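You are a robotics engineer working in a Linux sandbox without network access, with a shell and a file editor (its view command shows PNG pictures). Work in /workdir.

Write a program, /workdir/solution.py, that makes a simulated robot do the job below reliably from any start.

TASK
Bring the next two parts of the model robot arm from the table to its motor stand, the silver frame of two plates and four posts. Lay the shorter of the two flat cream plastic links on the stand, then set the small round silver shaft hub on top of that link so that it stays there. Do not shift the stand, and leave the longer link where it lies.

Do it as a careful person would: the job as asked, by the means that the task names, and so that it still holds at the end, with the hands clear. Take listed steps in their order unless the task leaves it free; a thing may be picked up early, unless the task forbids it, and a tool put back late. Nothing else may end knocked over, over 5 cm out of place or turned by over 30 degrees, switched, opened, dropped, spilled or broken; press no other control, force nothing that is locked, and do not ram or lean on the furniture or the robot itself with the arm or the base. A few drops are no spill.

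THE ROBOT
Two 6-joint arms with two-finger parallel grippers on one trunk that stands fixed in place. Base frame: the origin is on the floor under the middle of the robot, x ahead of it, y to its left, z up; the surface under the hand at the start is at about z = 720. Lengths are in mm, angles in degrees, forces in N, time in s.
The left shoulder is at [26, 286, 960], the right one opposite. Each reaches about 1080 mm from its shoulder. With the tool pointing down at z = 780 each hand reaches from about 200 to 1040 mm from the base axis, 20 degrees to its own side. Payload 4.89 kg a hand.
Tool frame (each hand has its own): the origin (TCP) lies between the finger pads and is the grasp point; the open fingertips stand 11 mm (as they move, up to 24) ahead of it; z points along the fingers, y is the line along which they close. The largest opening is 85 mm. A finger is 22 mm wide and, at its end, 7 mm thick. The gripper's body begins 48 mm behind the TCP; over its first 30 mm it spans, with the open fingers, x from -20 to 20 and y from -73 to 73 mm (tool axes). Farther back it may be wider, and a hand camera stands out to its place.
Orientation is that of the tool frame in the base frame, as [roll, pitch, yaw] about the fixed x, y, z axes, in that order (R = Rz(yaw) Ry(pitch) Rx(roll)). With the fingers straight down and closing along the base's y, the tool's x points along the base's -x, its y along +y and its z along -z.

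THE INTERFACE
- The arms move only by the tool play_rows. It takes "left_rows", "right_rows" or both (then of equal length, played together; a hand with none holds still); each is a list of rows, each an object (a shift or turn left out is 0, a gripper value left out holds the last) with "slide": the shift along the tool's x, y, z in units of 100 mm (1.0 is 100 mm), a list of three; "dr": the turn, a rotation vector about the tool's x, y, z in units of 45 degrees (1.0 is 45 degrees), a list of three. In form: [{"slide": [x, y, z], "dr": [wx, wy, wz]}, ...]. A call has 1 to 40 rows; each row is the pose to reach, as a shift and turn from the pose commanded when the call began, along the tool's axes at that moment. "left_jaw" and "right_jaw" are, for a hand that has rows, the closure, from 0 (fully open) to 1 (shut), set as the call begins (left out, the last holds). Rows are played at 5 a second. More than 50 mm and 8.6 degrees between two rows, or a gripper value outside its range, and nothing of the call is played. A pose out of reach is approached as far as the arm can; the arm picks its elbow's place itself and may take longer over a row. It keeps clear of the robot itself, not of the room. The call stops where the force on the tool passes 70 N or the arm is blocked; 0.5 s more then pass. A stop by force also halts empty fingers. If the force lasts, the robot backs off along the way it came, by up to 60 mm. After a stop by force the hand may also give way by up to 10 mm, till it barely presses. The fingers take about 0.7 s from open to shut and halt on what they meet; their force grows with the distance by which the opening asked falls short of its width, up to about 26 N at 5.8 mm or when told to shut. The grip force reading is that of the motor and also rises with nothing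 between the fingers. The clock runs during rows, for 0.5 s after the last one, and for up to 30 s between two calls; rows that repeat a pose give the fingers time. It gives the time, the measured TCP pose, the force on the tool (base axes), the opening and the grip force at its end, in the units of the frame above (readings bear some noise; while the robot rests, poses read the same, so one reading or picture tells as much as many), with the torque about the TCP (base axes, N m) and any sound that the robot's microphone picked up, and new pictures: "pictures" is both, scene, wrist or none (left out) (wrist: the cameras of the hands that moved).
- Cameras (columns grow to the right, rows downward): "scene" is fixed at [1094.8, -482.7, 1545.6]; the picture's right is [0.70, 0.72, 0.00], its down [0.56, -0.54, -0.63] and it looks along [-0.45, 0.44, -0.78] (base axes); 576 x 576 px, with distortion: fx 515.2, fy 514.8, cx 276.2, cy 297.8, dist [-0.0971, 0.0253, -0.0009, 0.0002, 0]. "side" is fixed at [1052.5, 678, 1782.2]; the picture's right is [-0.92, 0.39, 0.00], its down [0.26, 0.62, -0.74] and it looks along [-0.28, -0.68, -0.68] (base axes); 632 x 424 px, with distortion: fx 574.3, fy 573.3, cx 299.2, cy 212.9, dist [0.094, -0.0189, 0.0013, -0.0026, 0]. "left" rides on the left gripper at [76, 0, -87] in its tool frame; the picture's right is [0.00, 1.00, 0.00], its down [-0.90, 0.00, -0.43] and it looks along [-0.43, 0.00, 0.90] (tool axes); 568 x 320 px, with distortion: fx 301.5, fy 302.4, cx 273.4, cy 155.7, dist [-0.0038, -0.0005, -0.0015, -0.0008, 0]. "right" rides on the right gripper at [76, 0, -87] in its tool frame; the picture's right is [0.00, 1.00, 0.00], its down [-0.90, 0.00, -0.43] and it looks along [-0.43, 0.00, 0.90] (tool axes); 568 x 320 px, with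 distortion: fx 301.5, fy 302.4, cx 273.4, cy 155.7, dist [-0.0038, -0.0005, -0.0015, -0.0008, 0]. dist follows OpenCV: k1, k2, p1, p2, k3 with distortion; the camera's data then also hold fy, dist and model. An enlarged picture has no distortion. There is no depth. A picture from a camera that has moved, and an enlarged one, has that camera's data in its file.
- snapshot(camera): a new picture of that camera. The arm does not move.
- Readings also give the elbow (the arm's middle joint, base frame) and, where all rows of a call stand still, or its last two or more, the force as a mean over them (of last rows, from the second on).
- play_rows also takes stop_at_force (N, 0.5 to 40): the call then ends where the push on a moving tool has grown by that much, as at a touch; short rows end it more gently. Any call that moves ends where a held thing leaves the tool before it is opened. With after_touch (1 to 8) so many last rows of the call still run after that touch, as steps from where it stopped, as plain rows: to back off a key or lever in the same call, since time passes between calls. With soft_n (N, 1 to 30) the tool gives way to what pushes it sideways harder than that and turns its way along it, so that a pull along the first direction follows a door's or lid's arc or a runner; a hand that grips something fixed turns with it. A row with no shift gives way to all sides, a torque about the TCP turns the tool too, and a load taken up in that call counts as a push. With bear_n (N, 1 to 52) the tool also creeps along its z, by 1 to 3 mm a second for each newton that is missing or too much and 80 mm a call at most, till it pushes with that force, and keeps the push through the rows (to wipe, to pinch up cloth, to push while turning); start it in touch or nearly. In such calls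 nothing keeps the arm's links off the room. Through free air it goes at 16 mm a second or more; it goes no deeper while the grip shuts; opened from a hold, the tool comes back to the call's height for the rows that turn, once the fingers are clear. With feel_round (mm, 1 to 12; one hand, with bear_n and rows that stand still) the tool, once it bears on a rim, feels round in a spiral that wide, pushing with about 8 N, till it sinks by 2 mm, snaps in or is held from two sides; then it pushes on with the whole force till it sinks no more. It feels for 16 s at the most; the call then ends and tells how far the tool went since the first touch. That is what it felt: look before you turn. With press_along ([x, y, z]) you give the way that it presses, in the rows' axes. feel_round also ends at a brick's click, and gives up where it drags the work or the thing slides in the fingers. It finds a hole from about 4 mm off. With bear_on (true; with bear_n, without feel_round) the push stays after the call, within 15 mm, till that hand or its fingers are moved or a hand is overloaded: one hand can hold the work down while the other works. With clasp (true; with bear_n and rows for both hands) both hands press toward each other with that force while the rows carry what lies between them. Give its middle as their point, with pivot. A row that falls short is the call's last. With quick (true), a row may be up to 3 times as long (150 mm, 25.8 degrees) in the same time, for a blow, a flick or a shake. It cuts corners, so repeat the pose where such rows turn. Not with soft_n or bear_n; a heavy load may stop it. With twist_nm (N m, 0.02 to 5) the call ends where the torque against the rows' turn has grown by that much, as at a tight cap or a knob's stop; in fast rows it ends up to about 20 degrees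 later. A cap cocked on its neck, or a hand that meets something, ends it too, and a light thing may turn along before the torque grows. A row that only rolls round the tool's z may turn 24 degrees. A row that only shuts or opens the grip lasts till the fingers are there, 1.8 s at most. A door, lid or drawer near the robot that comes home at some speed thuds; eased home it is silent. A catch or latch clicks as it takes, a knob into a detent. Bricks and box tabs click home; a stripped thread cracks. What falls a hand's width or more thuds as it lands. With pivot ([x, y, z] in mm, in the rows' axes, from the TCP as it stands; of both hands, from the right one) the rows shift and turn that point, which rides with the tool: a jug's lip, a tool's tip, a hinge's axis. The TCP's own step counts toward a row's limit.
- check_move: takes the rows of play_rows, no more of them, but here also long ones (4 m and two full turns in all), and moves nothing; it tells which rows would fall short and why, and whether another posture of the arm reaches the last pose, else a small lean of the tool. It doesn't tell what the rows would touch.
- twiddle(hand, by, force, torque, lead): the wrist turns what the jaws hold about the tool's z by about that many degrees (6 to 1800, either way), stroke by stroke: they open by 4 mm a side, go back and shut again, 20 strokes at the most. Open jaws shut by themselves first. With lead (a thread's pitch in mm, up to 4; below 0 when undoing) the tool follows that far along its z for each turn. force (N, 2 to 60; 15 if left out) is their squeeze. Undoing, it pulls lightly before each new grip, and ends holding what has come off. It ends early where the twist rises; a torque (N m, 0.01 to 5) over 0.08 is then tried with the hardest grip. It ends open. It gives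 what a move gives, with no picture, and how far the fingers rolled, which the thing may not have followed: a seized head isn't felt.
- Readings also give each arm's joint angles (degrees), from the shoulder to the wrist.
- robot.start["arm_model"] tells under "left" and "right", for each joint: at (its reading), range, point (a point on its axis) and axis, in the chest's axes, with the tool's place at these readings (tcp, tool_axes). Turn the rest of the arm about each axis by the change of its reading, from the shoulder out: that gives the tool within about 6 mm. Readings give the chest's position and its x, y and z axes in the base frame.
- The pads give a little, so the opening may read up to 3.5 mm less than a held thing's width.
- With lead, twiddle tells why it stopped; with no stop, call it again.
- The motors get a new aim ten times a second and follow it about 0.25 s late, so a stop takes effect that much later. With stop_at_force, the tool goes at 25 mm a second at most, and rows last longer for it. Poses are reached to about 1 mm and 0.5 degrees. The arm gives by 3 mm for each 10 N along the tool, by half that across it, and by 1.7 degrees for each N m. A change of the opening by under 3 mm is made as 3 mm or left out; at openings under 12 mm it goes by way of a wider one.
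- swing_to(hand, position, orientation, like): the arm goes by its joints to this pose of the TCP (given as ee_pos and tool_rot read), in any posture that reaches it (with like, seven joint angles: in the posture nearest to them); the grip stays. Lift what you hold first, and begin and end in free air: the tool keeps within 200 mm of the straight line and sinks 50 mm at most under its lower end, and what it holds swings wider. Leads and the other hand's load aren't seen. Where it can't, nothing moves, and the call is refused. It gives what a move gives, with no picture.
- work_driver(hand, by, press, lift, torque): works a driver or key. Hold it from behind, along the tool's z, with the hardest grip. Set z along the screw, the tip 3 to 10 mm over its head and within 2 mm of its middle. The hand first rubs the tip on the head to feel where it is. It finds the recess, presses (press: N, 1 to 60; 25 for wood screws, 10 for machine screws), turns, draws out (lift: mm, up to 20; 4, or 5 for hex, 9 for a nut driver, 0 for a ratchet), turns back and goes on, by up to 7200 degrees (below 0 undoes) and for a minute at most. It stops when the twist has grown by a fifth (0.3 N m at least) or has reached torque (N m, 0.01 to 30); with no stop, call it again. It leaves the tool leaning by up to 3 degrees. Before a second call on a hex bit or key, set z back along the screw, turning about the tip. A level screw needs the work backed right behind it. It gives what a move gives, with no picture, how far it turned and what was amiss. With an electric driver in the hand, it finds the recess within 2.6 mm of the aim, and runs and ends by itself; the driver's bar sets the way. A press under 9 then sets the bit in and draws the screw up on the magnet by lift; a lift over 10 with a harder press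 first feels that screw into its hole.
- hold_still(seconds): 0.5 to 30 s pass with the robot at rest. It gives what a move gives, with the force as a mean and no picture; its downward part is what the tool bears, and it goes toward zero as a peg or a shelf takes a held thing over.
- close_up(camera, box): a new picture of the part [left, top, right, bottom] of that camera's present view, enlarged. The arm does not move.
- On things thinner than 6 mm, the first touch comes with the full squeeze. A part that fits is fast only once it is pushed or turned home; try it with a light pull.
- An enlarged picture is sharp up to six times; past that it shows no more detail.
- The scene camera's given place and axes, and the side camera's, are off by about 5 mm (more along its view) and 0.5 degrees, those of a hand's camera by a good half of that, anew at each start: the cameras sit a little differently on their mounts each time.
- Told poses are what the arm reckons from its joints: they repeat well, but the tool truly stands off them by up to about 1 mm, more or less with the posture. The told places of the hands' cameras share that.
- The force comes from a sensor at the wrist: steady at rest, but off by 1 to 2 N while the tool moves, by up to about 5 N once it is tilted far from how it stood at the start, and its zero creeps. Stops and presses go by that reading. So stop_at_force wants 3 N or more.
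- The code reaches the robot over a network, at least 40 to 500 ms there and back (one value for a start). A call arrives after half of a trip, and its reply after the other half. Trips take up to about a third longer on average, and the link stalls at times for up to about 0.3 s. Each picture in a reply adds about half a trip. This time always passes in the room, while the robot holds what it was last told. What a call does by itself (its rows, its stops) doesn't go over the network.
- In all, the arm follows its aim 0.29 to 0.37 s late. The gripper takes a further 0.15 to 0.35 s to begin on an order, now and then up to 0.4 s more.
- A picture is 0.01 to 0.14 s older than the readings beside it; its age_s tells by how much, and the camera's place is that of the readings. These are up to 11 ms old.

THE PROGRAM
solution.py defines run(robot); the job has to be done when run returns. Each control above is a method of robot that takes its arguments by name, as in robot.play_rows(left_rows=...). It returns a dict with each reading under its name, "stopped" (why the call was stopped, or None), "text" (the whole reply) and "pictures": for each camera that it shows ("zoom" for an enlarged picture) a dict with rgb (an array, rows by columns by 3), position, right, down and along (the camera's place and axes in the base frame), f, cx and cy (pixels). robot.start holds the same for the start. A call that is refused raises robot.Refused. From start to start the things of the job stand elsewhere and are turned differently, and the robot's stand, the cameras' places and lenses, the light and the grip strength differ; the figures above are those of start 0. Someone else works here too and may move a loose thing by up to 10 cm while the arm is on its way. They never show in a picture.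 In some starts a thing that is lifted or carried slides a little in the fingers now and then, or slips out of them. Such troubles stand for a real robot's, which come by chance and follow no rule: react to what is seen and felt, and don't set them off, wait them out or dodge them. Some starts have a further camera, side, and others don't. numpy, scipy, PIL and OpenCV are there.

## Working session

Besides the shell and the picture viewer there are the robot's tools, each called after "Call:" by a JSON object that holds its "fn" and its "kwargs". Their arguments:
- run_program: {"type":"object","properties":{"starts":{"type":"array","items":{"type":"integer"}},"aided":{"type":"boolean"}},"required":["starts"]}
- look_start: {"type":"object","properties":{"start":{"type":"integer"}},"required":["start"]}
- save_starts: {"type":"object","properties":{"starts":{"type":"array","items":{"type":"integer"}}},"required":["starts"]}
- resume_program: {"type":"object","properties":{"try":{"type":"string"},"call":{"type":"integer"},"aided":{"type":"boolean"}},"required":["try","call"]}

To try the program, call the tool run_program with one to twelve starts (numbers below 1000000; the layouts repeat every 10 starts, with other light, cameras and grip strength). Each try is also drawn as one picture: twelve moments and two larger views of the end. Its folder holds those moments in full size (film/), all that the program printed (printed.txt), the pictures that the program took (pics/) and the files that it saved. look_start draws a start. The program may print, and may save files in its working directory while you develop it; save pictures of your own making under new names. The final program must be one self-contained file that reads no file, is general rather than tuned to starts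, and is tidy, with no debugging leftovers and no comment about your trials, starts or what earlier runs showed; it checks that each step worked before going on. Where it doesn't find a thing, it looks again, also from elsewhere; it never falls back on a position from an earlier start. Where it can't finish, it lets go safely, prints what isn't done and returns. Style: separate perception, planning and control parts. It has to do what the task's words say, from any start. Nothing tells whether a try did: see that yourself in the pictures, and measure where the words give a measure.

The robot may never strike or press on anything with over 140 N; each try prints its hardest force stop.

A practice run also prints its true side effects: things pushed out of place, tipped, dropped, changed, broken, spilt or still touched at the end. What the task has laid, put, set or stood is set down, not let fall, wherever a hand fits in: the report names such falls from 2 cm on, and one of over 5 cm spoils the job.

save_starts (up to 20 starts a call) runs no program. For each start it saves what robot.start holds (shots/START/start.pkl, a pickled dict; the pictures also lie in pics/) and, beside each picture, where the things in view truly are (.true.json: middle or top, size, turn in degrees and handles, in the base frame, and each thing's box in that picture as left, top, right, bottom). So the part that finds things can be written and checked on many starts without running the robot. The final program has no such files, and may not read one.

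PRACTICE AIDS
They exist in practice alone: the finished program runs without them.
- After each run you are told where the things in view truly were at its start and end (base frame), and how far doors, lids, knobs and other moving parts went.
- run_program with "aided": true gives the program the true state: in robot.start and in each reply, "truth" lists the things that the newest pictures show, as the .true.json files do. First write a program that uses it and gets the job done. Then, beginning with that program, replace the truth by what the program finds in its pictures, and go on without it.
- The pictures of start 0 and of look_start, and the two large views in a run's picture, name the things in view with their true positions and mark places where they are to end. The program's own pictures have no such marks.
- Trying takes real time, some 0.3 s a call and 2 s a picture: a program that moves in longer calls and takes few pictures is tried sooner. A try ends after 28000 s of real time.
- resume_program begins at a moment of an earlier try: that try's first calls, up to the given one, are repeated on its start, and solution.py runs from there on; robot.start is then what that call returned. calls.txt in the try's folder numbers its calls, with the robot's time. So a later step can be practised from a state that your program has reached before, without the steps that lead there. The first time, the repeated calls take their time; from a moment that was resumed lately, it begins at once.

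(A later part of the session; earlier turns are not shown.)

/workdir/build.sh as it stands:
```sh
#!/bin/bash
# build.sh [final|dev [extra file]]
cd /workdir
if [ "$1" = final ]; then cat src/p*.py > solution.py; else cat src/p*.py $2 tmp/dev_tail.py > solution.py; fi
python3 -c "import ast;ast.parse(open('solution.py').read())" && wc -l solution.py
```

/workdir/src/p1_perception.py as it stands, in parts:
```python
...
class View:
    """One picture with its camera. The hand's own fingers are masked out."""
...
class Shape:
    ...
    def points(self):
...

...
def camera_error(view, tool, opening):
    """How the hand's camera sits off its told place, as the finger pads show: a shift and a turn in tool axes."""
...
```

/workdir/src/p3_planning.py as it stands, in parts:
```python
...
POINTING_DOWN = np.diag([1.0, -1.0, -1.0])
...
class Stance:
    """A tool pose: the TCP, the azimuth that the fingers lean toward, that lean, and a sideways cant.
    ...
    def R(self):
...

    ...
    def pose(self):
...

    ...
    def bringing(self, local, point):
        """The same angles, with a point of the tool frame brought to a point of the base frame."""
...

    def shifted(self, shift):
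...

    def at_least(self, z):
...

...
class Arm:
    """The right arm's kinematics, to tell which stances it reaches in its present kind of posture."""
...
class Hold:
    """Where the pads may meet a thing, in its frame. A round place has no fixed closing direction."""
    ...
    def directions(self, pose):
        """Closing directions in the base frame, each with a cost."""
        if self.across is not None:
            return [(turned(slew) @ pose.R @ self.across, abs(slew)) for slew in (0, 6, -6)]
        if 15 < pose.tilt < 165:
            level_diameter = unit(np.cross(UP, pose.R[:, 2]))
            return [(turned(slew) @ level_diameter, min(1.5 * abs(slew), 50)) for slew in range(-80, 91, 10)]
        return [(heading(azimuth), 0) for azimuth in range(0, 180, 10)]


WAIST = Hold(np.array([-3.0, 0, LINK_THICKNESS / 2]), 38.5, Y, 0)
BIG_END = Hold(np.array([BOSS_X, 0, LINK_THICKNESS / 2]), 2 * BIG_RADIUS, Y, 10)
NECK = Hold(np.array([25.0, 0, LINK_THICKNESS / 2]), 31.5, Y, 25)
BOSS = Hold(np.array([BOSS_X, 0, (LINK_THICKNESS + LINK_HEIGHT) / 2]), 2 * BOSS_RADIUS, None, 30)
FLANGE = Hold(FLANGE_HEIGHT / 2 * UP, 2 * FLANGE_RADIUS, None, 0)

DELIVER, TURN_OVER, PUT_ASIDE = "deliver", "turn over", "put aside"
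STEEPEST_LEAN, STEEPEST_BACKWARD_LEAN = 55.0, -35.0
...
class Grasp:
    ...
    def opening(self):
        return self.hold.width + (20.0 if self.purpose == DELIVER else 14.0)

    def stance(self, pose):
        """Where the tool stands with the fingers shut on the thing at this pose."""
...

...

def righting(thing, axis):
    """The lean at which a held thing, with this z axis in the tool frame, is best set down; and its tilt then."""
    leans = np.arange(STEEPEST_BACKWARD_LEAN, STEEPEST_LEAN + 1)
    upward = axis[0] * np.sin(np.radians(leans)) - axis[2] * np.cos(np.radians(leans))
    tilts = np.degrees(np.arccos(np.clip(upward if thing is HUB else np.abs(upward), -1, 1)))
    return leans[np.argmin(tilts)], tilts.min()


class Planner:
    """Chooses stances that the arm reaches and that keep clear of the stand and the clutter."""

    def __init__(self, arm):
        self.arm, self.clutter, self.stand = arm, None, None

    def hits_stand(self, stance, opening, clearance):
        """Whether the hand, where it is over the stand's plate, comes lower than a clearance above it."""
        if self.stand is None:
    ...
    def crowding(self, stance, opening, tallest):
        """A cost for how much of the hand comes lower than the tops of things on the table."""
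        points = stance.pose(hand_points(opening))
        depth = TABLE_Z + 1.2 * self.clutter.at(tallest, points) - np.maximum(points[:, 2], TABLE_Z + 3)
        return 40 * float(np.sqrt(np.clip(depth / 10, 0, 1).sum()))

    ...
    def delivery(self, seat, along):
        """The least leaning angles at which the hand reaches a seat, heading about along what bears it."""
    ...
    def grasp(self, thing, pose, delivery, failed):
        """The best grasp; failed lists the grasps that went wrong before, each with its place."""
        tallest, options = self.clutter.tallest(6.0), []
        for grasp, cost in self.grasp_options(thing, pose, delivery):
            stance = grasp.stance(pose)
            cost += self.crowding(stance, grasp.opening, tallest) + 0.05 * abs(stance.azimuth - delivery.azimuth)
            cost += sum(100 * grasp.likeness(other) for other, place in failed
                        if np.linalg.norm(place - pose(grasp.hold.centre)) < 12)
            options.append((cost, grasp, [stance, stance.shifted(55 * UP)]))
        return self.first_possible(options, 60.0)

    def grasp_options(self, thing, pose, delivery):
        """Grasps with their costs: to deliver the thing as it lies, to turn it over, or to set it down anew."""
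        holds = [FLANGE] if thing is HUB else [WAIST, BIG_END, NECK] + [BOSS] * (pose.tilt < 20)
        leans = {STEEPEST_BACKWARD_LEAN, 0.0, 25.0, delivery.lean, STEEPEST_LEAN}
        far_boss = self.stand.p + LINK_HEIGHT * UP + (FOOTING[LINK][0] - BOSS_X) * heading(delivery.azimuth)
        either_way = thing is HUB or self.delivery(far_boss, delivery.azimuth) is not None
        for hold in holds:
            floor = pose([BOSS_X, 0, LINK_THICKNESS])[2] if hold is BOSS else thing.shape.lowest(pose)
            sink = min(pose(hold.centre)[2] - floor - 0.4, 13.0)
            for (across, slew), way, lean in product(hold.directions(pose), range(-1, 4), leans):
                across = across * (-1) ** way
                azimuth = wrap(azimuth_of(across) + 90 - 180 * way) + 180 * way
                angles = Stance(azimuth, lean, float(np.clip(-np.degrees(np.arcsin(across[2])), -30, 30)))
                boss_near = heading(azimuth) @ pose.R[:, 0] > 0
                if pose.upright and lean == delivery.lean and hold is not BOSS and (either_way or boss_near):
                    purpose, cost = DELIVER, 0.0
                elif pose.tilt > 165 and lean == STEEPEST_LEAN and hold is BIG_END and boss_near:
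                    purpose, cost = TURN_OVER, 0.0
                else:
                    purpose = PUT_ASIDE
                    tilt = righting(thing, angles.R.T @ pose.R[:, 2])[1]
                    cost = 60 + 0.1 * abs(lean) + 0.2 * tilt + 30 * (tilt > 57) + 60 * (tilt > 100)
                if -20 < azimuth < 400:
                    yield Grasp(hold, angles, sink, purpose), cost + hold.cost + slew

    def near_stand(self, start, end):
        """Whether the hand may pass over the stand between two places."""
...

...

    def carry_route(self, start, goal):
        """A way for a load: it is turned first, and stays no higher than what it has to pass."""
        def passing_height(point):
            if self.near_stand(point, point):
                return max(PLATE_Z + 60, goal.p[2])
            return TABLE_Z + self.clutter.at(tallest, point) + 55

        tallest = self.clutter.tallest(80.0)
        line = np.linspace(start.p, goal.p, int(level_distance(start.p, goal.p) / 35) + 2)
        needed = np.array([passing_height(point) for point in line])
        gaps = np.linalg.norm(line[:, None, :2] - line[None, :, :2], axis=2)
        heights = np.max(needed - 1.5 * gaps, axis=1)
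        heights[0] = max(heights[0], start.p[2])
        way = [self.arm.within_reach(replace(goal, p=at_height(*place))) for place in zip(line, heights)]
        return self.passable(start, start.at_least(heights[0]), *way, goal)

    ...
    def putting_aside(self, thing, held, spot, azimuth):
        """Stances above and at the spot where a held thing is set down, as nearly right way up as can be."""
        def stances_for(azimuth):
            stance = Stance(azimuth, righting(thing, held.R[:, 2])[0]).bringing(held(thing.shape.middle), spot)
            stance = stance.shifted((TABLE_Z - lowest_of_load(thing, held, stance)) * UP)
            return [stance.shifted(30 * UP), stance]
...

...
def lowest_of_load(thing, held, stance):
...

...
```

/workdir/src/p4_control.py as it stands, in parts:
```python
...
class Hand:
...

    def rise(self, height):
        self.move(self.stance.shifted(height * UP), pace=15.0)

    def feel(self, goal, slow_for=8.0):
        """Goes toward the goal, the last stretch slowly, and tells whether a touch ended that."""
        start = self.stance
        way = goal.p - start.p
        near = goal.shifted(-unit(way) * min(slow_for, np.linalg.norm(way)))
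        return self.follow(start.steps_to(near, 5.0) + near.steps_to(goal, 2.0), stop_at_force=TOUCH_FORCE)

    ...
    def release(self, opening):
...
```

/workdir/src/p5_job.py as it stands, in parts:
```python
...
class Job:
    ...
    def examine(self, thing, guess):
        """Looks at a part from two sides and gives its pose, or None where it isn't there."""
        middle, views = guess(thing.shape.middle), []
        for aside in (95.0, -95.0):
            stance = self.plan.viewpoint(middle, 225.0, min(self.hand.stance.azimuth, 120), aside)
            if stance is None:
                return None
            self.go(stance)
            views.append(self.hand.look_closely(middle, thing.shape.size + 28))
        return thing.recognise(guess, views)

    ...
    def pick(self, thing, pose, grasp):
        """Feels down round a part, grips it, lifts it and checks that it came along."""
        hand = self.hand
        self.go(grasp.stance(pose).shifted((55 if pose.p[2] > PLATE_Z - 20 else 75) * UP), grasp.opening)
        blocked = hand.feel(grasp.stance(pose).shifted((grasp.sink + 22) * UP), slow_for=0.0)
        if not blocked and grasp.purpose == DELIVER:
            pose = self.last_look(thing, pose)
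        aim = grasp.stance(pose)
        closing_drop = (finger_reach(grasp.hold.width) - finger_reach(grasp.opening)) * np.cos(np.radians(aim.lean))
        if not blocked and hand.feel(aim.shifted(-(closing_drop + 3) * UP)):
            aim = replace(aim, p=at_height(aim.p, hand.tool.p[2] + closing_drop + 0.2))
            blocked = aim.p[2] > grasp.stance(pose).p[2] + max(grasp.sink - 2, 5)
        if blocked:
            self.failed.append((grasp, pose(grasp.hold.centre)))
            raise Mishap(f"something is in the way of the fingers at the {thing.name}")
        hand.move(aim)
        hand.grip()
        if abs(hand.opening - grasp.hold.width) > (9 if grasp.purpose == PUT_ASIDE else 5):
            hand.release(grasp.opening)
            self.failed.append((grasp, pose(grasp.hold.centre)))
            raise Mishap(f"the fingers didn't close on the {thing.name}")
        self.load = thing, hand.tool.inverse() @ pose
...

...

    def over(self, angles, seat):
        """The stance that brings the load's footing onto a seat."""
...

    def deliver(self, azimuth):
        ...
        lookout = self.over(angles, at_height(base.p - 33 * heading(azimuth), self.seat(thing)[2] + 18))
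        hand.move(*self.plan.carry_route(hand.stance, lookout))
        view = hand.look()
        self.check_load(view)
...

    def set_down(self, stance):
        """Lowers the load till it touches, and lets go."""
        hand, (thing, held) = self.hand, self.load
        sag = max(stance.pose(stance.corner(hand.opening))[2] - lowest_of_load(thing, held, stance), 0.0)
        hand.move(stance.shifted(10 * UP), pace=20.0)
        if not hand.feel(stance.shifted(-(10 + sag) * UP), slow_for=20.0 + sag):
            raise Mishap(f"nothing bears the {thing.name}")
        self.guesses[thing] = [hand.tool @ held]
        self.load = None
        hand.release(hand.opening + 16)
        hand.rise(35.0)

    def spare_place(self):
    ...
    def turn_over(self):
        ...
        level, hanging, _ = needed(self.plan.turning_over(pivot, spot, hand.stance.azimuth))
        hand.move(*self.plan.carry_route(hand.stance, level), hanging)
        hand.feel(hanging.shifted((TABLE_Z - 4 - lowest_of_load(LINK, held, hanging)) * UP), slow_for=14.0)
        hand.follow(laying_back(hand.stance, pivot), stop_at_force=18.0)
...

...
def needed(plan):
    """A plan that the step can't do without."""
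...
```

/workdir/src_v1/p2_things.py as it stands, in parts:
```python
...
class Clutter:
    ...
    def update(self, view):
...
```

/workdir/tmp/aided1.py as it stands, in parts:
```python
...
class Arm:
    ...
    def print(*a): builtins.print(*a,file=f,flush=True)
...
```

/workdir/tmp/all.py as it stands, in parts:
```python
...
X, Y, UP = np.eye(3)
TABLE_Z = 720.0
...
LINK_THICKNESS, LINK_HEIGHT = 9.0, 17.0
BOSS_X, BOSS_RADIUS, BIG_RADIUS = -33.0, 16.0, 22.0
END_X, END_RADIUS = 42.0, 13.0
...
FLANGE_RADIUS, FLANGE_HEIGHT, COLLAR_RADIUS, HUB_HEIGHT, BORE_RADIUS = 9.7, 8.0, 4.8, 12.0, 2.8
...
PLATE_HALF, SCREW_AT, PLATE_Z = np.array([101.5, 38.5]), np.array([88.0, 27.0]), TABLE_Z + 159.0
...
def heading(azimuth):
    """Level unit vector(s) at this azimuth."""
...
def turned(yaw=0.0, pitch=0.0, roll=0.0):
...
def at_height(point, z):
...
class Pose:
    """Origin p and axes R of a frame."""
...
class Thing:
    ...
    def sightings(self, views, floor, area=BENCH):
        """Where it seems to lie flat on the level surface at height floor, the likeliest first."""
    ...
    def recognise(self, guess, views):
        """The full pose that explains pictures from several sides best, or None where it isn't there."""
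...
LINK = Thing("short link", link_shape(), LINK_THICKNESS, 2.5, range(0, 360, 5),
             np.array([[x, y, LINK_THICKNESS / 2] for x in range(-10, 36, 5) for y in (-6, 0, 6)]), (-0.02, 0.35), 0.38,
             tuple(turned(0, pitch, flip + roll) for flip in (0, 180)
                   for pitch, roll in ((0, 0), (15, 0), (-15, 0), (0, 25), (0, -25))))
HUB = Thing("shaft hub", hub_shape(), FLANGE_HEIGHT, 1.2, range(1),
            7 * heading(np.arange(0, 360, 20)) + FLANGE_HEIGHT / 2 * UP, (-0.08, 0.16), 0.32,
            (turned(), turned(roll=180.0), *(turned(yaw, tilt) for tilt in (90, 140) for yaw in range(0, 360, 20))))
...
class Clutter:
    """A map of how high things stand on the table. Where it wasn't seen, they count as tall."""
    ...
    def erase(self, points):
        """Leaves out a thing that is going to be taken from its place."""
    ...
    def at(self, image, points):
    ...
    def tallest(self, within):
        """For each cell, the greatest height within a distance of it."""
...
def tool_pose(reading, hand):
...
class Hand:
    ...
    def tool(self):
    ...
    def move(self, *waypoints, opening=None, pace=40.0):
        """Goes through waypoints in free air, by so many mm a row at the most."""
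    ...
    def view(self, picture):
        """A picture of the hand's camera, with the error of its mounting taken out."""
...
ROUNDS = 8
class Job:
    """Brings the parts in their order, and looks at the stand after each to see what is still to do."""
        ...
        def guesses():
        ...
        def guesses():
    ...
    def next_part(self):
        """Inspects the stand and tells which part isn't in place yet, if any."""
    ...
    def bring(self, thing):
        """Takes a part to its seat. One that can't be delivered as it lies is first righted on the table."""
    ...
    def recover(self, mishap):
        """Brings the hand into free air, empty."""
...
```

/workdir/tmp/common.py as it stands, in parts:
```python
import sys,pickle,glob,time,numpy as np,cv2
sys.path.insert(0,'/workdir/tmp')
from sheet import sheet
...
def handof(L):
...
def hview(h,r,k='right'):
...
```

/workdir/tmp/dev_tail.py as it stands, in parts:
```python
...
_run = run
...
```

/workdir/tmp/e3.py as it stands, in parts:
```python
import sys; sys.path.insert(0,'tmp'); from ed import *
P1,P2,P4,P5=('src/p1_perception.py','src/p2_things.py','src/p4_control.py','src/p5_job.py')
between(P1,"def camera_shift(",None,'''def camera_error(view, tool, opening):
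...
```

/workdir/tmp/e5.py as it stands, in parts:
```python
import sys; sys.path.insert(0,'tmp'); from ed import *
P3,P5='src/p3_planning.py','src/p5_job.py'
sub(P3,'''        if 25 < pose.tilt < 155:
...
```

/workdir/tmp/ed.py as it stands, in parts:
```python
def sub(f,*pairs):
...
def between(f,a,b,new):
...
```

```bash
cd /workdir && cat > /tmp/e6.py <<'EOF'
import sys; sys.path.insert(0,'/workdir/tmp')
from ed import *
sub('src/p3_planning.py',
('''        if self.across is not None:
            return [(turned(slew) @ pose.R @ self.across, abs(slew)) for slew in (0, 6, -6)]
''','''        if self.across is not None:
            across = pose.R @ self.across
            return [(turned(slew) @ across, abs(slew)) for slew in (0, 6, -6) if abs(across[2]) < 0.75]
'''),
('''BOSS = Hold(''','''TIP = Hold(np.array([END_X - 2, 0, LINK_THICKNESS / 2]), 2 * END_RADIUS + 2, Y, 45)
FACES = [Hold(np.array([BOSS_X, 0, LINK_HEIGHT / 2]), LINK_HEIGHT, UP, 10),
         Hold(np.array([2.0, 0, LINK_THICKNESS / 2]), LINK_THICKNESS, UP, 0),
         Hold(np.array([END_X - 6, 0, LINK_THICKNESS / 2]), LINK_THICKNESS, UP, 25)]
BOSS = Hold('''),
('(20.0 if self.purpose == DELIVER else 14.0)','(20.0 if self.purpose == DELIVER else 11.0)'),
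('''        holds = [FLANGE] if thing is HUB else [WAIST, BIG_END, NECK] + [BOSS] * (pose.tilt < 20)
''','''        holds = [FLANGE] if thing is HUB else [WAIST, BIG_END, NECK, TIP, *FACES] + [BOSS] * (pose.tilt < 35)
'''),
('''- floor - 0.4, 13.0)''','''- floor - 0.4, hold.width / 2, 13.0)'''),
('''and hold is not BOSS and (either_way''','''and hold in SURE_HOLDS and (either_way'''),
('''                    tilt = righting(thing, angles.R.T @ pose.R[:, 2])[1]
''','''                    tilt = righting(thing, angles.R.T @ pose.R)[1]
'''),
('''FLANGE = Hold(FLANGE_HEIGHT / 2 * UP, 2 * FLANGE_RADIUS, None, 0)
''','''FLANGE = Hold(FLANGE_HEIGHT / 2 * UP, 2 * FLANGE_RADIUS, None, 0)
SURE_HOLDS = (WAIST, BIG_END, NECK, FLANGE)
'''),
('''        depth = TABLE_Z + 1.2 * self.clutter.at(tallest, points) - np.maximum(points[:, 2], TABLE_Z + 3)
''','''        heights = points[:, 2] - TABLE_Z
        depth = np.maximum(1.2 * self.clutter.at(tallest, points) - np.maximum(heights, 3), -2 - heights)
'''),
('''"""A cost for how much of the hand comes lower than the tops of things on the table."""''','''"""A cost for how much of the hand comes lower than the table or the tops of things on it."""'''),
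('''    def carry_route(self, start, goal):
        """A way for a load: it is turned first, and stays no higher than what it has to pass."""
        def passing_height(point):
            if self.near_stand(point, point):
                return max(PLATE_Z + 60, goal.p[2])
            return TABLE_Z + self.clutter.at(tallest, point) + 55
''','''    def carry_route(self, start, goal, hang):
        """A way for a load that hangs so far below the TCP: it is turned first, and kept as low as can be."""
        def passing_height(point):
            if self.near_stand(point, point):
                return max(PLATE_Z + hang + 35, goal.p[2])
            return TABLE_Z + self.clutter.at(tallest, point) + hang + 30
'''),
('''        needed = np.array([passing_height(point) for point in line])
''','''        least = np.array([passing_height(point) for point in line])
'''),
('np.max(needed - 1.5 * gaps, axis=1)','np.max(least - 1.5 * gaps, axis=1)'),
('''            stance = Stance(azimuth, righting(thing, held.R[:, 2])[0]).bringing(held(thing.shape.middle), spot)
''','''            stance = replace(righting(thing, held.R)[0], azimuth=azimuth).bringing(held(thing.shape.middle), spot)
'''))
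between('src/p3_planning.py','def righting(','class Planner','''def righting(thing, axes):
    """The angles at which a held thing, with these axes in the tool frame, is best set down; and its tilt then.

    A link that is held by its faces is set on its long edge, canted so that it tips onto its flat face.
    """
    cant = -25.0 * np.sign(axes[1, 2]) if thing is LINK and abs(axes[1, 2]) > 0.7 else 0.0
    leans = np.arange(STEEPEST_BACKWARD_LEAN, 1 + (-STEEPEST_BACKWARD_LEAN if cant else STEEPEST_LEAN))
    vertical = Rotation.from_euler("XY", np.c_[np.full_like(leans, cant), -leans], degrees=True).as_matrix()[:, 2]
    lengthwise, _, upward = (vertical @ POINTING_DOWN @ axes).T
    tilts = np.degrees(np.arccos(np.clip(upward if thing is HUB else np.abs(upward), -1, 1)))
    best = np.argmin(np.abs(lengthwise) if cant else tilts)
    return Stance(0.0, leans[best], cant), tilts[best]


''')
sub('src/p5_job.py',
('thing.shape.size + 28','1.5 * thing.shape.size + 23'),
('''> (9 if grasp.purpose == PUT_ASIDE else 5):''','''> min(9 if grasp.purpose == PUT_ASIDE else 5, grasp.hold.width / 2):'''),
('''    def over(self, angles, seat):''','''    def hang(self):
        """How far the load or the fingers reach below the TCP."""
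        return max(self.hand.tool.p[2] - lowest_of_load(*self.load, self.hand.stance), 25.0)

    def carry(self, goal, *then):
        self.hand.move(*self.plan.carry_route(self.hand.stance, goal, self.hang()), *then)

    def over(self, angles, seat):'''),
('''        hand.move(*self.plan.carry_route(hand.stance, lookout))
''','''        self.carry(lookout)
'''),
('''        hand, (thing, held) = self.hand, self.load
        spot = self.spare_place()
        above, down = needed(self.plan.putting_aside(thing, held, spot, hand.stance.azimuth))
        hand.move(*self.plan.carry_route(hand.stance, replace(above, lean=hand.stance.lean).shifted(20 * UP)), above)
''','''        now = self.hand.stance
        above, down = needed(self.plan.putting_aside(*self.load, self.spare_place(), now.azimuth))
        self.carry(replace(above, lean=now.lean, cant=now.cant).at_least(TABLE_Z + self.hang() + 45), above)
'''),
('''        hand.move(*self.plan.carry_route(hand.stance, level), hanging)
''','''        self.carry(level, hanging)
'''))
EOF
python3 /tmp/e6.py
cat > tmp/t38.py <<'EOF'
exec(open('/workdir/tmp/common.py').read())
D=pickle.load(open('tmp/linkpairs.pkl','rb'))
def mk(d):
    v=View.__new__(View); v.__dict__=dict(d); v.rgb=v.rgb.astype(np.float32); v._fields={}; return v
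st=pickle.load(open(sorted(glob.glob('/workdir/shots/*/start.pkl'))[0],'rb'))
import os
C=pickle.load(open('tmp/cases.pkl','rb')) if os.path.exists('tmp/cases.pkl') else {}
names={id(h):n for n,h in dict(WAIST=WAIST,BIG=BIG_END,NECK=NECK,TIP=TIP,BOSS=BOSS,F0=FACES[0],F1=FACES[1],F2=FACES[2]).items()}
for k in map(int,sys.argv[1:]):
    run,j,g,V,t=D[k]
    if k not in C:
        L=pickle.load(open(f'runs/{run}/log.pkl','rb')); h=handof(L)
        views=[hview(h,r) for r in L if 'right' in r['pictures']][:9]
        cl=Clutter(views); t0=[t for r in L for t in r.get('truth',[]) if t['name']=='short link'][0]
        cl.erase(Pose(at_height(t0['centre'],720),turned(t0['yaw']))(LINK.shape.points)); cl.views=None
        s=[t for r in L for t in r.get('truth',[]) if t['name']=='motor stand'][0]
        p=LINK.recognise(Pose(g-LINK.shape.middle,turned()),[mk(d) for d in V])
        C[k]=(cl.__dict__,at_height(s['centre'],879),p.p,p.R); pickle.dump(C,open('tmp/cases.pkl','wb'))
    P=Planner(Arm(st)); P.clutter=Clutter.__new__(Clutter); P.clutter.__dict__=C[k][0]; P.stand=Pose(C[k][1],turned(-98)); p=Pose(*C[k][2:])
    d=P.delivery(P.stand.p,-98); F=[]; out=[]; t0=time.time()
    for n in range(5):
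        G=P.grasp(LINK,p,d,F); F.append((G,p(G.hold.centre))); a=G.angles
        r=righting(LINK,a.R.T@p.R)
        out.append('%s%s %.0f/%.0f/%.0f c%.0f (%.0f %.0f t%.0f)'%(names[id(G.hold)],'*'*(G.purpose==TURN_OVER),a.azimuth,a.lean,a.cant,P.crowding(G.stance(p),G.opening,P.clutter.tallest(6.)),r[0].lean,r[0].cant,r[1]))
    print(run[-2:],'%.1fs'%((time.time()-t0)/5),' | '.join(out))
EOF
python3 tmp/t38.py 0 4 8 12 14 15
```

```text
70 0.2s F0 24/0/-0 c0 (-15 25 t65) | F1 24/55/-0 c73 (35 25 t65) | F0 24/35/-0 c0 (20 25 t65) | F1 24/55/-0 c73 (35 25 t65) | F0 24/0/-0 c0 (-15 25 t65)
78 0.2s F0 64/-35/-3 c163 (14 -25 t61) | BIG 169/35/-30 c278 (-35 0 t14) | F0 64/25/-3 c164 (35 -25 t64) | F1 64/-35/-3 c339 (14 -25 t61) | WAIST 169/35/-30 c404 (-35 0 t14)
61 0.3s F0 87/25/0 c0 (19 25 t65) | F0 87/25/0 c0 (19 25 t65) | F0 87/25/0 c0 (19 25 t65) | F0 87/25/0 c0 (19 25 t65) | F0 87/25/0 c0 (19 25 t65)
73 0.1s WAIST 74/25/29 c516 (29 0 t0) | NECK 74/25/29 c541 (29 0 t0) | BIG 68/0/29 c553 (7 0 t1) | TIP 68/25/29 c525 (32 0 t1) | WAIST 74/25/29 c516 (29 0 t0)
75 0.4s BOSS 173/0/0 c207 (21 0 t0) | BOSS 143/-35/0 c258 (-17 0 t10) | BOSS 23/25/-0 c263 (7 0 t10) | BOSS 283/45/-0 c313 (37 0 t20) | BOSS 173/0/0 c207 (21 0 t0)
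60 0.2s BIG* 97/55/-2 c416 (52 0 t0) | BIG* 97/55/-2 c416 (52 0 t0) | TIP 277/55/2 c547 (55 0 t3) | NECK 277/55/2 c587 (55 0 t3) | BIG* 97/55/-2 c416 (52 0 t0)
```

```bash
cd /workdir && sed -i 's/cost += sum(100 \* grasp.likeness/cost += sum(250 * grasp.likeness/' src/p3_planning.py && cat tmp/hint.py && for r in 021_start70 021_start78 019_start61 021_start75 021_start73; do grep -m1 -E "recover/move" runs/$r/trace.txt | cut -c1-60; done
```

```text
def test(robot):
    """Practice only: the first guesses come from the truth, to practise rescues after a resume."""
    sight = Thing.sightings; robot.start['pictures'].update(robot.snapshot(camera='right')['pictures'])
    truth = {t['name']: t for c in ('scene', 'right') for t in robot.snapshot(camera=c).get('truth', [])}
    def patched(th, views, floor, *a):
        t = truth.get(th.name)
        if floor == TABLE_Z and th is not STAND and t and t['centre'][2] < 850:
            truth.pop(th.name)
            return [Pose(np.array(t['centre'], float) - turned(t['yaw']) @ th.shape.middle, turned(t['yaw']))]
        return sight(th, views, floor, *a)
    Thing.sightings = patched
    try: _run(robot)
    finally: Thing.sightings = sight
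46 70.6 test/recover/move [ 757.4 -143.9  919.9] 65 21 -4 w 
46 68.3 test/recover/move [ 783.1 -199.2  969.6] 65 29 3 w 4
46 70.5 test/recover/move [914.5 -63.3 968.8] 65 42 -3 w 46.
46 70.0 test/recover/move [ 855.6 -168.2  969.1] 50 39 -4 w 
46 70.0 test/recover/move [ 796.2 -173.4  968.9] 75 14 1 w 5
```

```bash
cd /workdir && cat > tmp/again.py <<'EOF'


def test(robot):
    """Practice only: after a resume, takes the first survey from the earlier try's log."""
    import pickle
    for run_ in RUNS:
        L = pickle.load(open(f'/workdir/runs/{run_}/log.pkl', 'rb'))
        if any(r.get('right_ee_pos') is not None and np.allclose(r['right_ee_pos'], robot.start['right_ee_pos'], atol=0.35) for r in L[40:60]): break
    else: raise Exception('no log')
    robot.start['pictures'].update(robot.snapshot(camera='right')['pictures'])
    shots = [r for r in L if 'right' in r['pictures']][:12]
    t0 = [t for r in L for t in r.get('truth', []) if t['name'] == 'short link'][0]; del L
    def do(self):
        h = self.hand; now = h.reading
        for r in shots[:9]:
            e = camera_error(View(r['pictures']['right']), tool_pose(r, 'right'), r['right_opening'])
            h.camera_errors += [] if e is None else [e]
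        for r in shots:
            h.reading = r; self.first_views.append(h.view(r['pictures']['right']))
        h.reading = now
        self.plan.clutter = Clutter(self.first_views[:9])
        self.guesses[HUB] = HUB.sightings(self.first_views[:9], TABLE_Z)[:2]
        p = Pose(at_height(t0['centre'], 720), turned(t0['yaw']))
        self.first_places[LINK] = p.p; self.plan.clutter.erase(p(LINK.shape.points))
        for _ in range(ROUNDS):
            try:
                thing = self.next_part()
                if thing is None or (thing is HUB and LINK_ONLY): return
                self.bring(thing)
            except Mishap as mishap:
                self.recover(mishap)
    old = Job.do; Job.do = do
    try: _run(robot)
    finally: Job.do = old
EOF
cat > tmp/ag.sh <<'EOF'
#!/bin/bash
# ag.sh RUN... : harness for resume_program after a drop (first survey from the log of RUN)
cd /workdir; (echo; echo; echo "LINK_ONLY=True; RUNS='$*'.split()"; cat tmp/again.py) > tmp/again_cfg.py; ./build.sh dev tmp/again_cfg.py
EOF
chmod +x tmp/ag.sh; tmp/ag.sh 021_start70 021_start78 019_start61 021_start75 021_start73 019_start60
```

```text
1595 solution.py
```

Call:
{"fn": "resume_program", "kwargs": {"try": "021_start70", "call": 46, "aided": true}}

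```text
start 70: the program ran to its end; ended at 382 s after 199 calls; force stops 0; side effects: none; picture: runs/022_start70/film.png
truly, at the start (base frame, mm): short link middle [653.0, -132.0, 728.0], turned -164.0 degrees; motor stand middle [997.0, -146.0, 799.0], turned -98.0 degrees; shaft hub middle [622.0, 30.0, 726.0], turned 55.0 degrees; long link middle [600.0, -421.0, 728.0], turned -90.0 degrees; printed wheel middle [772.0, -252.0, 760.0], turned to 0.0 degrees (shut 0.0, open 360.0); test probe middle [754.0, -360.0, 726.0], turned -90.0 degrees; USB cable middle [862.0, -329.0, 735.0]; wire connector middle [980.0, -230.0, 881.0], turned -102.0 degrees; red meter lead middle [840.0, -515.0, 726.0]; power supply plug middle [775.0, 98.0, 757.0], turned -90.0 degrees; motor test rig middle [772.0, -180.0, 751.0], turned -90.0 degrees; USB plug middle [848.0, -198.0, 752.0], turned -96.0 degrees; left outlet box switch middle [776.0, 162.0, 750.0], turned to 10.0 degrees (shut -10.0, open 10.0); meter dial middle [940.0, -346.0, 755.0], turned to 0.0 degrees (shut 0.0, open 270.0); power supply cord middle [749.0, 53.0, 735.0]; direction switch middle [789.0, -125.0, 756.0], turned to -0.0 degrees (shut -25.0, open 25.0)
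truly, at the end (base frame, mm): short link middle [994.0, -151.0, 887.0], turned -115.0 degrees; motor stand middle [997.0, -146.0, 799.0], turned -98.0 degrees; shaft hub middle [622.0, 30.0, 726.0], turned 55.0 degrees; printed wheel middle [772.0, -252.0, 760.0], turned to -0.0 degrees (shut 0.0, open 360.0); speed knob middle [759.0, -118.0, 752.0], turned to 0.0 degrees (shut 0.0, open 270.0); motor test rig middle [772.0, -180.0, 751.0], turned -90.0 degrees; long link middle [600.0, -421.0, 728.0], turned -90.0 degrees; direction switch middle [789.0, -125.0, 756.0], turned to -0.0 degrees (shut -25.0, open 25.0); test probe middle [754.0, -360.0, 726.0], turned -90.0 degrees; USB plug middle [848.0, -198.0, 752.0], turned -96.0 degrees; wire connector middle [980.0, -230.0, 881.0], turned -102.0 degrees; black meter lead middle [840.0, -160.0, 732.0]
truly, parts that move: printed wheel turns from 0 (shut) to 360 (open) degrees: 0 at the start, 0 to 0 on the way, -0 at the end; left outlet box switch turns from -10 (shut) to 10 (open) degrees: 10 at the start, 10 to 10 on the way, 10 at the end; meter dial turns from 0 (shut) to 270 (open) degrees: 0 at the start, 0 to 0 on the way, 0 at the end; direction switch turns from -25 (shut) to 25 (open) degrees: -0 at the start, -0 to -0 on the way, -0 at the end; speed knob turns from 0 (shut) to 270 (open) degrees: 0 at the start, 0 to 0 on the way, 0 at the end; space bar slides from 0 (shut) to 2 (open) mm: -0 at the start, -0 to -0 on the way, -0 at the end; test button slides from 0 (shut) to 2 (open) mm: -0 at the start, -0 to -0 on the way, -0 at the end; voltage trimmer turns from 0 (shut) to 240 (open) degrees: 120 at the start, 120 to 120 on the way, 120 at the end
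Trying again: the part slipped out of the fingers.
Trying again: the part slipped out of the fingers.
Trying again: the part slipped out of the fingers.
Done: the short link lies on the stand and the shaft hub stands on it.
```

```bash
cd /workdir && cat > tmp/ks.sh <<'EOF'
#!/bin/bash
# ks.sh RUN : key steps only
/workdir/tmp/tr.sh $1 $2 $3 | awk '/TRUE link/{t=$0; next} /grip|release|LEFT|rise|TOUCH|recognise|grasp|check_load|RECOV|landings/{ if (t!="" && ($0 ~ /recognise|check_load|RECOV|release/)) {print t; t=""}; print}' | grep -v "pick/rise\|set_down/rise" | sed -E 's/ corner [0-9.]+//; s/^[0-9]+ [0-9.]+ //' | cut -c1-120
EOF
chmod +x tmp/ks.sh; tmp/ks.sh 022_start70 | head -60
```

```text
 landings [ 710. -180. 728.]; [ 766. -148. 728.]; [ 642. -132. 728.]; [ 666. -228. 864.]
 recognise link [ 730.3 -175.7 750.5] y24 t90.2 s0.58 w0.50
 grasp put aside w17 az24 lean0 cant-0 sink8.5
pick/grip [ 697.6 -181.1 759. ] 23 0 -0 w 17.2 
 TRUE link [727, -168, 776] 23.0 90 [740, 811]
 check_load True [ 728.8 -175.2 778.8] y23 t90.3
put_aside/set_down/feel [ 667. -191.7 757.9] 158 -20 25 w 17.2 TOUCH
 TRUE link [639, -189, 740] 160.0 65 [712, 769]
put_aside/set_down/release [ 667. -191.7 757.9] 158 -20 25 w 33.7 
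 TRUE link [621, -226, 727] 145.0 174 [713, 741]
 recognise link [ 620.1 -225.7 735.5] y145 t174.7 s0.83 w0.73
 grasp put aside w38 az145 lean0 cant0 sink10.8
pick/feel [ 622.6 -227.3 741.2] 145 -0 1 w 49.3 TOUCH
pick/grip [ 623.2 -228. 743.3] 145 -0 1 w 39.2 
 TRUE link [635, -236, 727] 149.0 174 [712, 742]
 check_load True [ 629.3 -235.8 758.7] y146 t164.8
put_aside/carry/move [ 623. -227.9 771.2] 145 -0 1 w 0.0 LEFT
 TRUE link [635, -237, 727] 149.0 174 [713, 741]
 recover RECOVERED from the part slipped out of the fingers
 landings [ 674. -248. 728.]; [ 622. -208. 736.]; [ 642. -132. 728.]; [ 694. -172. 872.]
 recognise link [ 633.9 -235.6 735. ] y149 t174.6 s0.80 w0.63
 grasp put aside w38 az149 lean0 cant1 sink10.7
pick/feel [ 637.1 -237.2 741.1] 149 -0 0 w 49.3 TOUCH
pick/grip [ 636.2 -237.8 743.5] 149 0 0 w 39.2 
 TRUE link [635, -237, 750] 150.0 171 [733, 767]
 check_load True [ 634.7 -236.9 758.2] y150 t170.8
put_aside/set_down/feel [ 647.6 -186.6 746. ] 89 10 0 w 38.7 TOUCH
 TRUE link [648, -183, 729] 90.0 180 [720, 737]
put_aside/set_down/release [ 647.6 -186.6 746. ] 89 10 0 w 55.2 
 TRUE link [648, -182, 727] 90.0 174 [713, 741]
 recognise link [ 646.9 -180.3 734.8] y90 t174.3 s0.79 w0.72
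 grasp turn over w44 az90 lean55 cant-0 sink13.0
pick/feel [ 646.6 -228.8 740.5] 90 55 -0 w 55.2 TOUCH
pick/grip [ 646.1 -228.3 742.1] 90 55 -0 w 44.0 
 TRUE link [647, -181, 752] 89.0 174 [738, 766]
 check_load True [ 646.8 -179.1 759.5] y89 t174.9
turn_over/carry/move [ 652.3 -222.1 778.4] 104 55 0 w 30.4 LEFT
 TRUE link [649, -182, 727] 86.0 174 [713, 741]
 recover RECOVERED from the part slipped out of the fingers
 landings [ 662. -212. 728.]; [ 654. -132. 728.]; [ 606. -180. 736.]; [ 710. -164. 824.]
 recognise link [ 648.7 -179.7 735.5] y86 t174.4 s0.79 w0.72
 grasp turn over w44 az86 lean55 cant0 sink13.0
pick/feel [ 645. -228.2 740.6] 86 55 0 w 54.8 TOUCH
pick/grip [ 645.8 -227.6 741.8] 86 55 -0 w 44.0 
 TRUE link [649, -181, 752] 86.0 174 [738, 765]
 check_load True [ 649.1 -179.4 759.4] y86 t174.2
turn_over/feel [ 647.8 -192.3 828.1] 101 -55 -0 w 29.7 LEFT
 TRUE link [638, -138, 728] -78.0 0 [720, 737]
 recover RECOVERED from the part slipped out of the fingers
 landings [ 638. -100. 728.]; [ 650. -172. 728.]; [ 698. -128. 824.]; [606. -44. 904.]
 recognise link [ 637. -136.7 720. ] y-78 t0.0 s0.79 w0.71
 grasp deliver w38 az102 lean35 cant-0 sink4.1
pick/feel [ 637.8 -139.9 742.2] 102 35 -0 w 58.3 TOUCH
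pick/grip [ 637.2 -138.8 745.2] 101 35 -0 w 39.2 
 TRUE link [637, -138, 753] -78.0 0 [745, 762]
 check_load True [ 637.2 -137.3 743.9] y-78 t0.5
 TRUE link [982, -178, 907] -114.0 0 [898, 916]
 check_load True [ 981.6 -177.2 896.6] y-114 t0.9
deliver/set_down/feel [ 993.5 -151.5 904.4] 65 36 -0 w 39.2 TOUCH
 TRUE link [994, -151, 888] -115.0 0 [879, 896]
```

Call:
{"fn": "resume_program", "kwargs": {"try": "021_start78", "call": 46, "aided": true}}

```text
start 78: the program ran to its end; ended at 347 s after 166 calls; force stops 0; side effects: none; picture: runs/023_start78/film.png
truly, at the start (base frame, mm): short link middle [624.0, -209.0, 728.0], turned 52.0 degrees; motor stand middle [997.0, -146.0, 799.0], turned -98.0 degrees; shaft hub middle [517.0, -12.0, 726.0], turned 30.0 degrees; power supply plug middle [775.0, 98.0, 757.0], turned -90.0 degrees; left outlet box switch middle [776.0, 162.0, 750.0], turned to 10.0 degrees (shut -10.0, open 10.0); power supply cord middle [749.0, 53.0, 735.0]; long link middle [600.0, -421.0, 728.0], turned -90.0 degrees; printed wheel middle [772.0, -252.0, 760.0], turned to 0.0 degrees (shut 0.0, open 360.0); test probe middle [754.0, -360.0, 726.0], turned -90.0 degrees; motor return lead middle [798.0, -16.0, 726.0]; motor lead middle [827.0, -29.0, 726.0]; speed knob middle [759.0, -118.0, 752.0], turned to 0.0 degrees (shut 0.0, open 270.0); power supply middle [942.0, 121.0, 745.0], turned -128.0 degrees; direction switch middle [789.0, -125.0, 756.0], turned to -0.0 degrees (shut -25.0, open 25.0); motor test rig middle [772.0, -180.0, 751.0], turned -90.0 degrees; cooling fan middle [986.0, 162.0, 761.0], turned to 0.0 degrees (shut 0.0, open 360.0)
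truly, at the end (base frame, mm): short link middle [995.0, -150.0, 887.0], turned -113.0 degrees; motor stand middle [997.0, -146.0, 799.0], turned -98.0 degrees; shaft hub middle [517.0, -12.0, 726.0], turned 30.0 degrees; printed wheel middle [772.0, -252.0, 760.0], turned to 0.0 degrees (shut 0.0, open 360.0); speed knob middle [759.0, -118.0, 752.0], turned to 0.0 degrees (shut 0.0, open 270.0); motor test rig middle [772.0, -180.0, 751.0], turned -90.0 degrees; long link middle [600.0, -421.0, 728.0], turned -90.0 degrees; direction switch middle [789.0, -125.0, 756.0], turned to -0.0 degrees (shut -25.0, open 25.0); test probe middle [754.0, -360.0, 726.0], turned -90.0 degrees; USB plug middle [857.0, -200.0, 752.0], turned -94.0 degrees; wire connector middle [980.0, -230.0, 881.0], turned -102.0 degrees; black meter lead middle [840.0, -159.0, 732.0]
truly, parts that move: left outlet box switch turns from -10 (shut) to 10 (open) degrees: 10 at the start, 10 to 10 on the way, 10 at the end; printed wheel turns from 0 (shut) to 360 (open) degrees: 0 at the start, 0 to 0 on the way, 0 at the end; speed knob turns from 0 (shut) to 270 (open) degrees: 0 at the start, 0 to 0 on the way, 0 at the end; direction switch turns from -25 (shut) to 25 (open) degrees: -0 at the start, -0 to -0 on the way, -0 at the end; cooling fan turns from 0 (shut) to 360 (open) degrees: 0 at the start, 0 to 0 on the way, 0 at the end; meter dial turns from 0 (shut) to 270 (open) degrees: 0 at the start, 0 to 0 on the way, 0 at the end; space bar slides from 0 (shut) to 2 (open) mm: -0 at the start, -0 to -0 on the way, -0 at the end; test button slides from 0 (shut) to 2 (open) mm: -0 at the start, -0 to -0 on the way, -0 at the end
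Trying again: the part slipped out of the fingers.
Trying again: the part slipped out of the fingers.
Done: the short link lies on the stand and the shaft hub stands on it.
```

```bash
cd /workdir && tmp/ks.sh 023_start78 | head -32; cat > /tmp/e7.py <<'EOF'
import sys; sys.path.insert(0,'/workdir/tmp')
from ed import *
sub('src/p4_control.py',
('''    def rise(self, height):
        self.move(self.stance.shifted(height * UP), pace=15.0)
''','''    def rise(self, height):
        self.move(self.stance.shifted(height * UP), pace=15.0)

    def back_off(self):
        """Opens the fingers and rises. A canted hand also draws aside, lest its lower finger lifts the part."""
        self.release(self.opening + 16)
        side = heading(self.stance.azimuth + 90)
        self.move(self.stance.shifted(35 * UP - 70 * (self.tool.R[:, 2] @ side) * side), pace=15.0)
'''))
sub('src/p5_job.py',
('''        hand.release(hand.opening + 16)
        hand.rise(35.0)
''','''        hand.back_off()
'''))
EOF
python3 /tmp/e7.py; tmp/ag.sh 019_start61 021_start75 021_start73 021_start70 021_start78 019_start60
```

```text
 landings [ 798. -208. 776.]; [ 842. -160. 728.]; [822. -64. 728.]; [ 742. -240. 864.]
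 recognise link [ 801.4 -195.7 765.4] y66 t86.6 s0.56 w0.45
 grasp put aside w17 az64 lean-35 cant-3 sink8.5
pick/grip [ 802.7 -211.6 807.8] 63 -35 -3 w 16.9 
 TRUE link [811, -199, 791] 60.0 88 [736, 847]
 check_load True [ 804.3 -196.5 790.7] y61 t87.0
put_aside/set_down/feel [ 590.1 -191.5 759.3] 93 13 -25 w 17.3 TOUCH
 TRUE link [597, -149, 740] 90.0 65 [711, 769]
put_aside/set_down/release [ 589.4 -192.2 759.7] 93 12 -25 w 33.5 
 TRUE link [645, -145, 727] 106.0 174 [713, 741]
 recognise link [ 644.5 -144.7 734.2] y106 t174.1 s0.77 w0.73
 grasp put aside w38 az106 lean0 cant1 sink10.7
pick/feel [ 645.9 -147.8 741.4] 105 -0 1 w 49.3 TOUCH
pick/grip [ 645.7 -148.1 743.7] 106 -0 1 w 39.2 
 TRUE link [645, -147, 747] 105.0 165 [724, 769]
 check_load True [ 643.9 -145.3 755.2] y105 t165.5
put_aside/set_down/feel [ 596.5 -156.4 749.3] 91 14 -0 w 39.2 TOUCH
 TRUE link [597, -150, 729] 90.0 180 [720, 737]
put_aside/set_down/release [ 596.5 -156.4 749.3] 91 14 -0 w 56.2 
 TRUE link [597, -149, 727] 90.0 174 [713, 741]
 recognise link [ 596. -148.6 735.3] y90 t174.0 s0.81 w0.74
 grasp turn over w44 az90 lean55 cant0 sink13.0
pick/grip [ 596.3 -196.6 741.8] 90 55 0 w 43.9 
 TRUE link [596, -149, 752] 90.0 174 [738, 766]
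 check_load True [ 595.8 -147.8 760.1] y90 t174.5
turn_over/carry/move [ 596. -183.3 840.6] 90 38 -0 w 22.7 LEFT
 TRUE link [598, -137, 727] 84.0 174 [713, 741]
 recover RECOVERED from the part slipped out of the fingers
 landings [ 594. -176. 736.]; [ 606. -104. 728.]; [ 850. -184. 728.]; [ 938. -140. 728.]
 recognise link [ 597.8 -136.9 735.5] y84 t174.2 s0.78 w0.69
 grasp turn over w44 az84 lean55 cant-0 sink13.0
pick/grip [ 593.1 -185. 741.8] 84 55 -0 w 43.9 
1599 solution.py
```

Call:
{"fn": "resume_program", "kwargs": {"try": "019_start61", "call": 46, "aided": true}}

```text
start 61: the program ran to its end; ended at 188 s after 68 calls; force stops 0; side effects: none; picture: runs/024_start61/film.png
truly, at the start (base frame, mm): short link middle [552.0, 68.0, 728.0], turned -61.0 degrees; motor stand middle [997.0, -46.0, 799.0], turned -98.0 degrees; shaft hub middle [515.0, -59.0, 726.0], turned 30.0 degrees; left outlet box switch middle [776.0, 262.0, 750.0], turned to 10.0 degrees (shut -10.0, open 10.0); power supply plug middle [775.0, 198.0, 757.0], turned -90.0 degrees; long link middle [600.0, -321.0, 728.0], turned -90.0 degrees; printed wheel middle [772.0, -152.0, 760.0], turned to 0.0 degrees (shut 0.0, open 360.0)
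truly, at the end (base frame, mm): short link middle [995.0, -49.0, 887.0], turned -118.0 degrees; motor stand middle [997.0, -46.0, 799.0], turned -98.0 degrees; shaft hub middle [515.0, -59.0, 726.0], turned 30.0 degrees; long link middle [600.0, -321.0, 728.0], turned -90.0 degrees; printed wheel middle [772.0, -152.0, 760.0], turned to 0.0 degrees (shut 0.0, open 360.0); test probe middle [754.0, -260.0, 726.0], turned -90.0 degrees; motor test rig middle [772.0, -80.0, 751.0], turned -90.0 degrees; speed knob middle [759.0, -18.0, 752.0], turned to 0.0 degrees (shut 0.0, open 270.0); USB cable middle [862.0, -229.0, 735.0]
truly, parts that move: left outlet box switch turns from -10 (shut) to 10 (open) degrees: 10 at the start, 10 to 10 on the way, 10 at the end; printed wheel turns from 0 (shut) to 360 (open) degrees: 0 at the start, 0 to 0 on the way, 0 at the end; space bar slides from 0 (shut) to 2 (open) mm: -0 at the start, -0 to -0 on the way, -0 at the end; meter dial turns from 0 (shut) to 270 (open) degrees: 0 at the start, 0 to 0 on the way, 0 at the end; enter key slides from 0 (shut) to 2 (open) mm: -0 at the start, -0 to -0 on the way, -0 at the end; speed knob turns from 0 (shut) to 270 (open) degrees: 0 at the start, 0 to 0 on the way, 0 at the end; direction switch turns from -25 (shut) to 25 (open) degrees: -0 at the start, -0 to -0 on the way, -0 at the end; test button slides from 0 (shut) to 2 (open) mm: -0 at the start, -0 to -0 on the way, -0 at the end
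Done: the short link lies on the stand and the shaft hub stands on it.
```

Call:
{"fn": "resume_program", "kwargs": {"try": "021_start75", "call": 46, "aided": true}}

```text
start 75: the program ran to its end; ended at 192 s after 68 calls; force stops 0; side effects: none; picture: runs/025_start75/film.png
truly, at the start (base frame, mm): short link middle [601.0, -144.0, 728.0], turned -127.0 degrees; motor stand middle [1047.0, -146.0, 799.0], turned -98.0 degrees; shaft hub middle [707.0, -13.0, 726.0], turned -149.0 degrees; long link middle [650.0, -421.0, 728.0], turned -90.0 degrees; printed wheel middle [822.0, -252.0, 760.0], turned to 0.0 degrees (shut 0.0, open 360.0); test probe middle [804.0, -360.0, 726.0], turned -90.0 degrees; USB cable middle [912.0, -329.0, 735.0]; motor test rig middle [822.0, -180.0, 751.0], turned -90.0 degrees; USB plug middle [898.0, -198.0, 752.0], turned -96.0 degrees; red meter lead middle [890.0, -515.0, 726.0]; speed knob middle [809.0, -118.0, 752.0], turned to 0.0 degrees (shut 0.0, open 270.0); direction switch middle [839.0, -125.0, 756.0], turned to -0.0 degrees (shut -25.0, open 25.0); wire connector middle [1030.0, -230.0, 881.0], turned -102.0 degrees; meter dial middle [990.0, -346.0, 755.0], turned to 0.0 degrees (shut 0.0, open 270.0); power supply plug middle [825.0, 98.0, 757.0], turned -90.0 degrees; left outlet box switch middle [826.0, 162.0, 750.0], turned to 10.0 degrees (shut -10.0, open 10.0)
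truly, at the end (base frame, mm): short link middle [1050.0, -142.0, 887.0], turned 50.0 degrees; motor stand middle [1047.0, -146.0, 799.0], turned -98.0 degrees; shaft hub middle [707.0, -13.0, 726.0], turned -149.0 degrees; printed wheel middle [822.0, -252.0, 760.0], turned to -0.0 degrees (shut 0.0, open 360.0); long link middle [650.0, -421.0, 728.0], turned -90.0 degrees; speed knob middle [809.0, -118.0, 752.0], turned to 0.0 degrees (shut 0.0, open 270.0); motor test rig middle [822.0, -180.0, 751.0], turned -90.0 degrees; direction switch middle [839.0, -125.0, 756.0], turned to 0.0 degrees (shut -25.0, open 25.0); test probe middle [804.0, -360.0, 726.0], turned -90.0 degrees
truly, parts that move: printed wheel turns from 0 (shut) to 360 (open) degrees: 0 at the start, 0 to 0 on the way, -0 at the end; speed knob turns from 0 (shut) to 270 (open) degrees: 0 at the start, 0 to 0 on the way, 0 at the end; direction switch turns from -25 (shut) to 25 (open) degrees: -0 at the start, -0 to -0 on the way, 0 at the end; meter dial turns from 0 (shut) to 270 (open) degrees: 0 at the start, 0 to 0 on the way, 0 at the end; left outlet box switch turns from -10 (shut) to 10 (open) degrees: 10 at the start, 10 to 10 on the way, 10 at the end; test button slides from 0 (shut) to 2 (open) mm: -0 at the start, -0 to -0 on the way, -0 at the end; voltage trimmer turns from 0 (shut) to 240 (open) degrees: 120 at the start, 120 to 120 on the way, 120 at the end; tweezers leg turns from 0 (shut) to 4 (open) degrees: -0 at the start, -0 to -0 on the way, -0 at the end
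Done: the short link lies on the stand and the shaft hub stands on it.
```

```bash
cd /workdir; cp -r src src_v4; tmp/ks.sh 024_start61 | head -12; tmp/ks.sh 025_start75 | head -12
```

```text
 landings [886. 12. 728.]; [890. -52. 728.]; [538. 96. 728.]; [830. -20. 792.]
 recognise link [887.2 -7.5 749.3] y-87 t89.5 s0.57 w0.46
 grasp put aside w17 az87 lean25 cant1 sink8.5
pick/grip [877.6 22.8 769.5] 87 25 0 w 17.2 
 TRUE link [873, -6, 749] -91.0 90 [725, 774]
 check_load True [881.7 -8. 772.2] y-91 t88.5
put_aside/set_down/feel [684.8 82.8 778.5] 87 22 25 w 10.4 TOUCH
 TRUE link [657, 56, 740] -96.0 55 [711, 768]
set_down/back_off/release [685. 82.7 779. ] 87 22 25 w 26.0 
 TRUE link [664, 56, 728] -91.0 0 [720, 737]
 recognise link [664.9 55.8 720. ] y-91 t0.0 s0.75 w0.71
 grasp deliver w38 az89 lean40 cant-0 sink4.1
 landings [ 882. -120. 728.]; [ 874. -184. 736.]; [ 810. -192. 904.]; [ 606. -168. 728.]
 recognise link [ 876.9 -151.2 728.9] y-97 t20.6 s0.74 w0.67
 grasp put aside w32 az174 lean0 cant0 sink3.3
pick/feel [ 876.5 -117.9 762.7] 174 0 0 w 43.2 TOUCH
pick/grip [ 876.3 -117.9 764.5] 174 -0 -0 w 32.1 
 TRUE link [875, -151, 762] -97.0 16 [747, 776]
 check_load True [ 877.7 -150.8 754. ] y-98 t16.5
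put_aside/set_down/feel [ 676.8 -145.3 755.6] 98 16 -0 w 32.1 TOUCH
 TRUE link [644, -145, 729] -172.0 0 [720, 737]
set_down/back_off/release [ 676.8 -145.3 755.5] 98 16 -0 w 48.3 
 TRUE link [643, -145, 728] -172.0 0 [720, 737]
 recognise link [ 643.4 -144.3 720. ] y-173 t0.0 s0.79 w0.71
```

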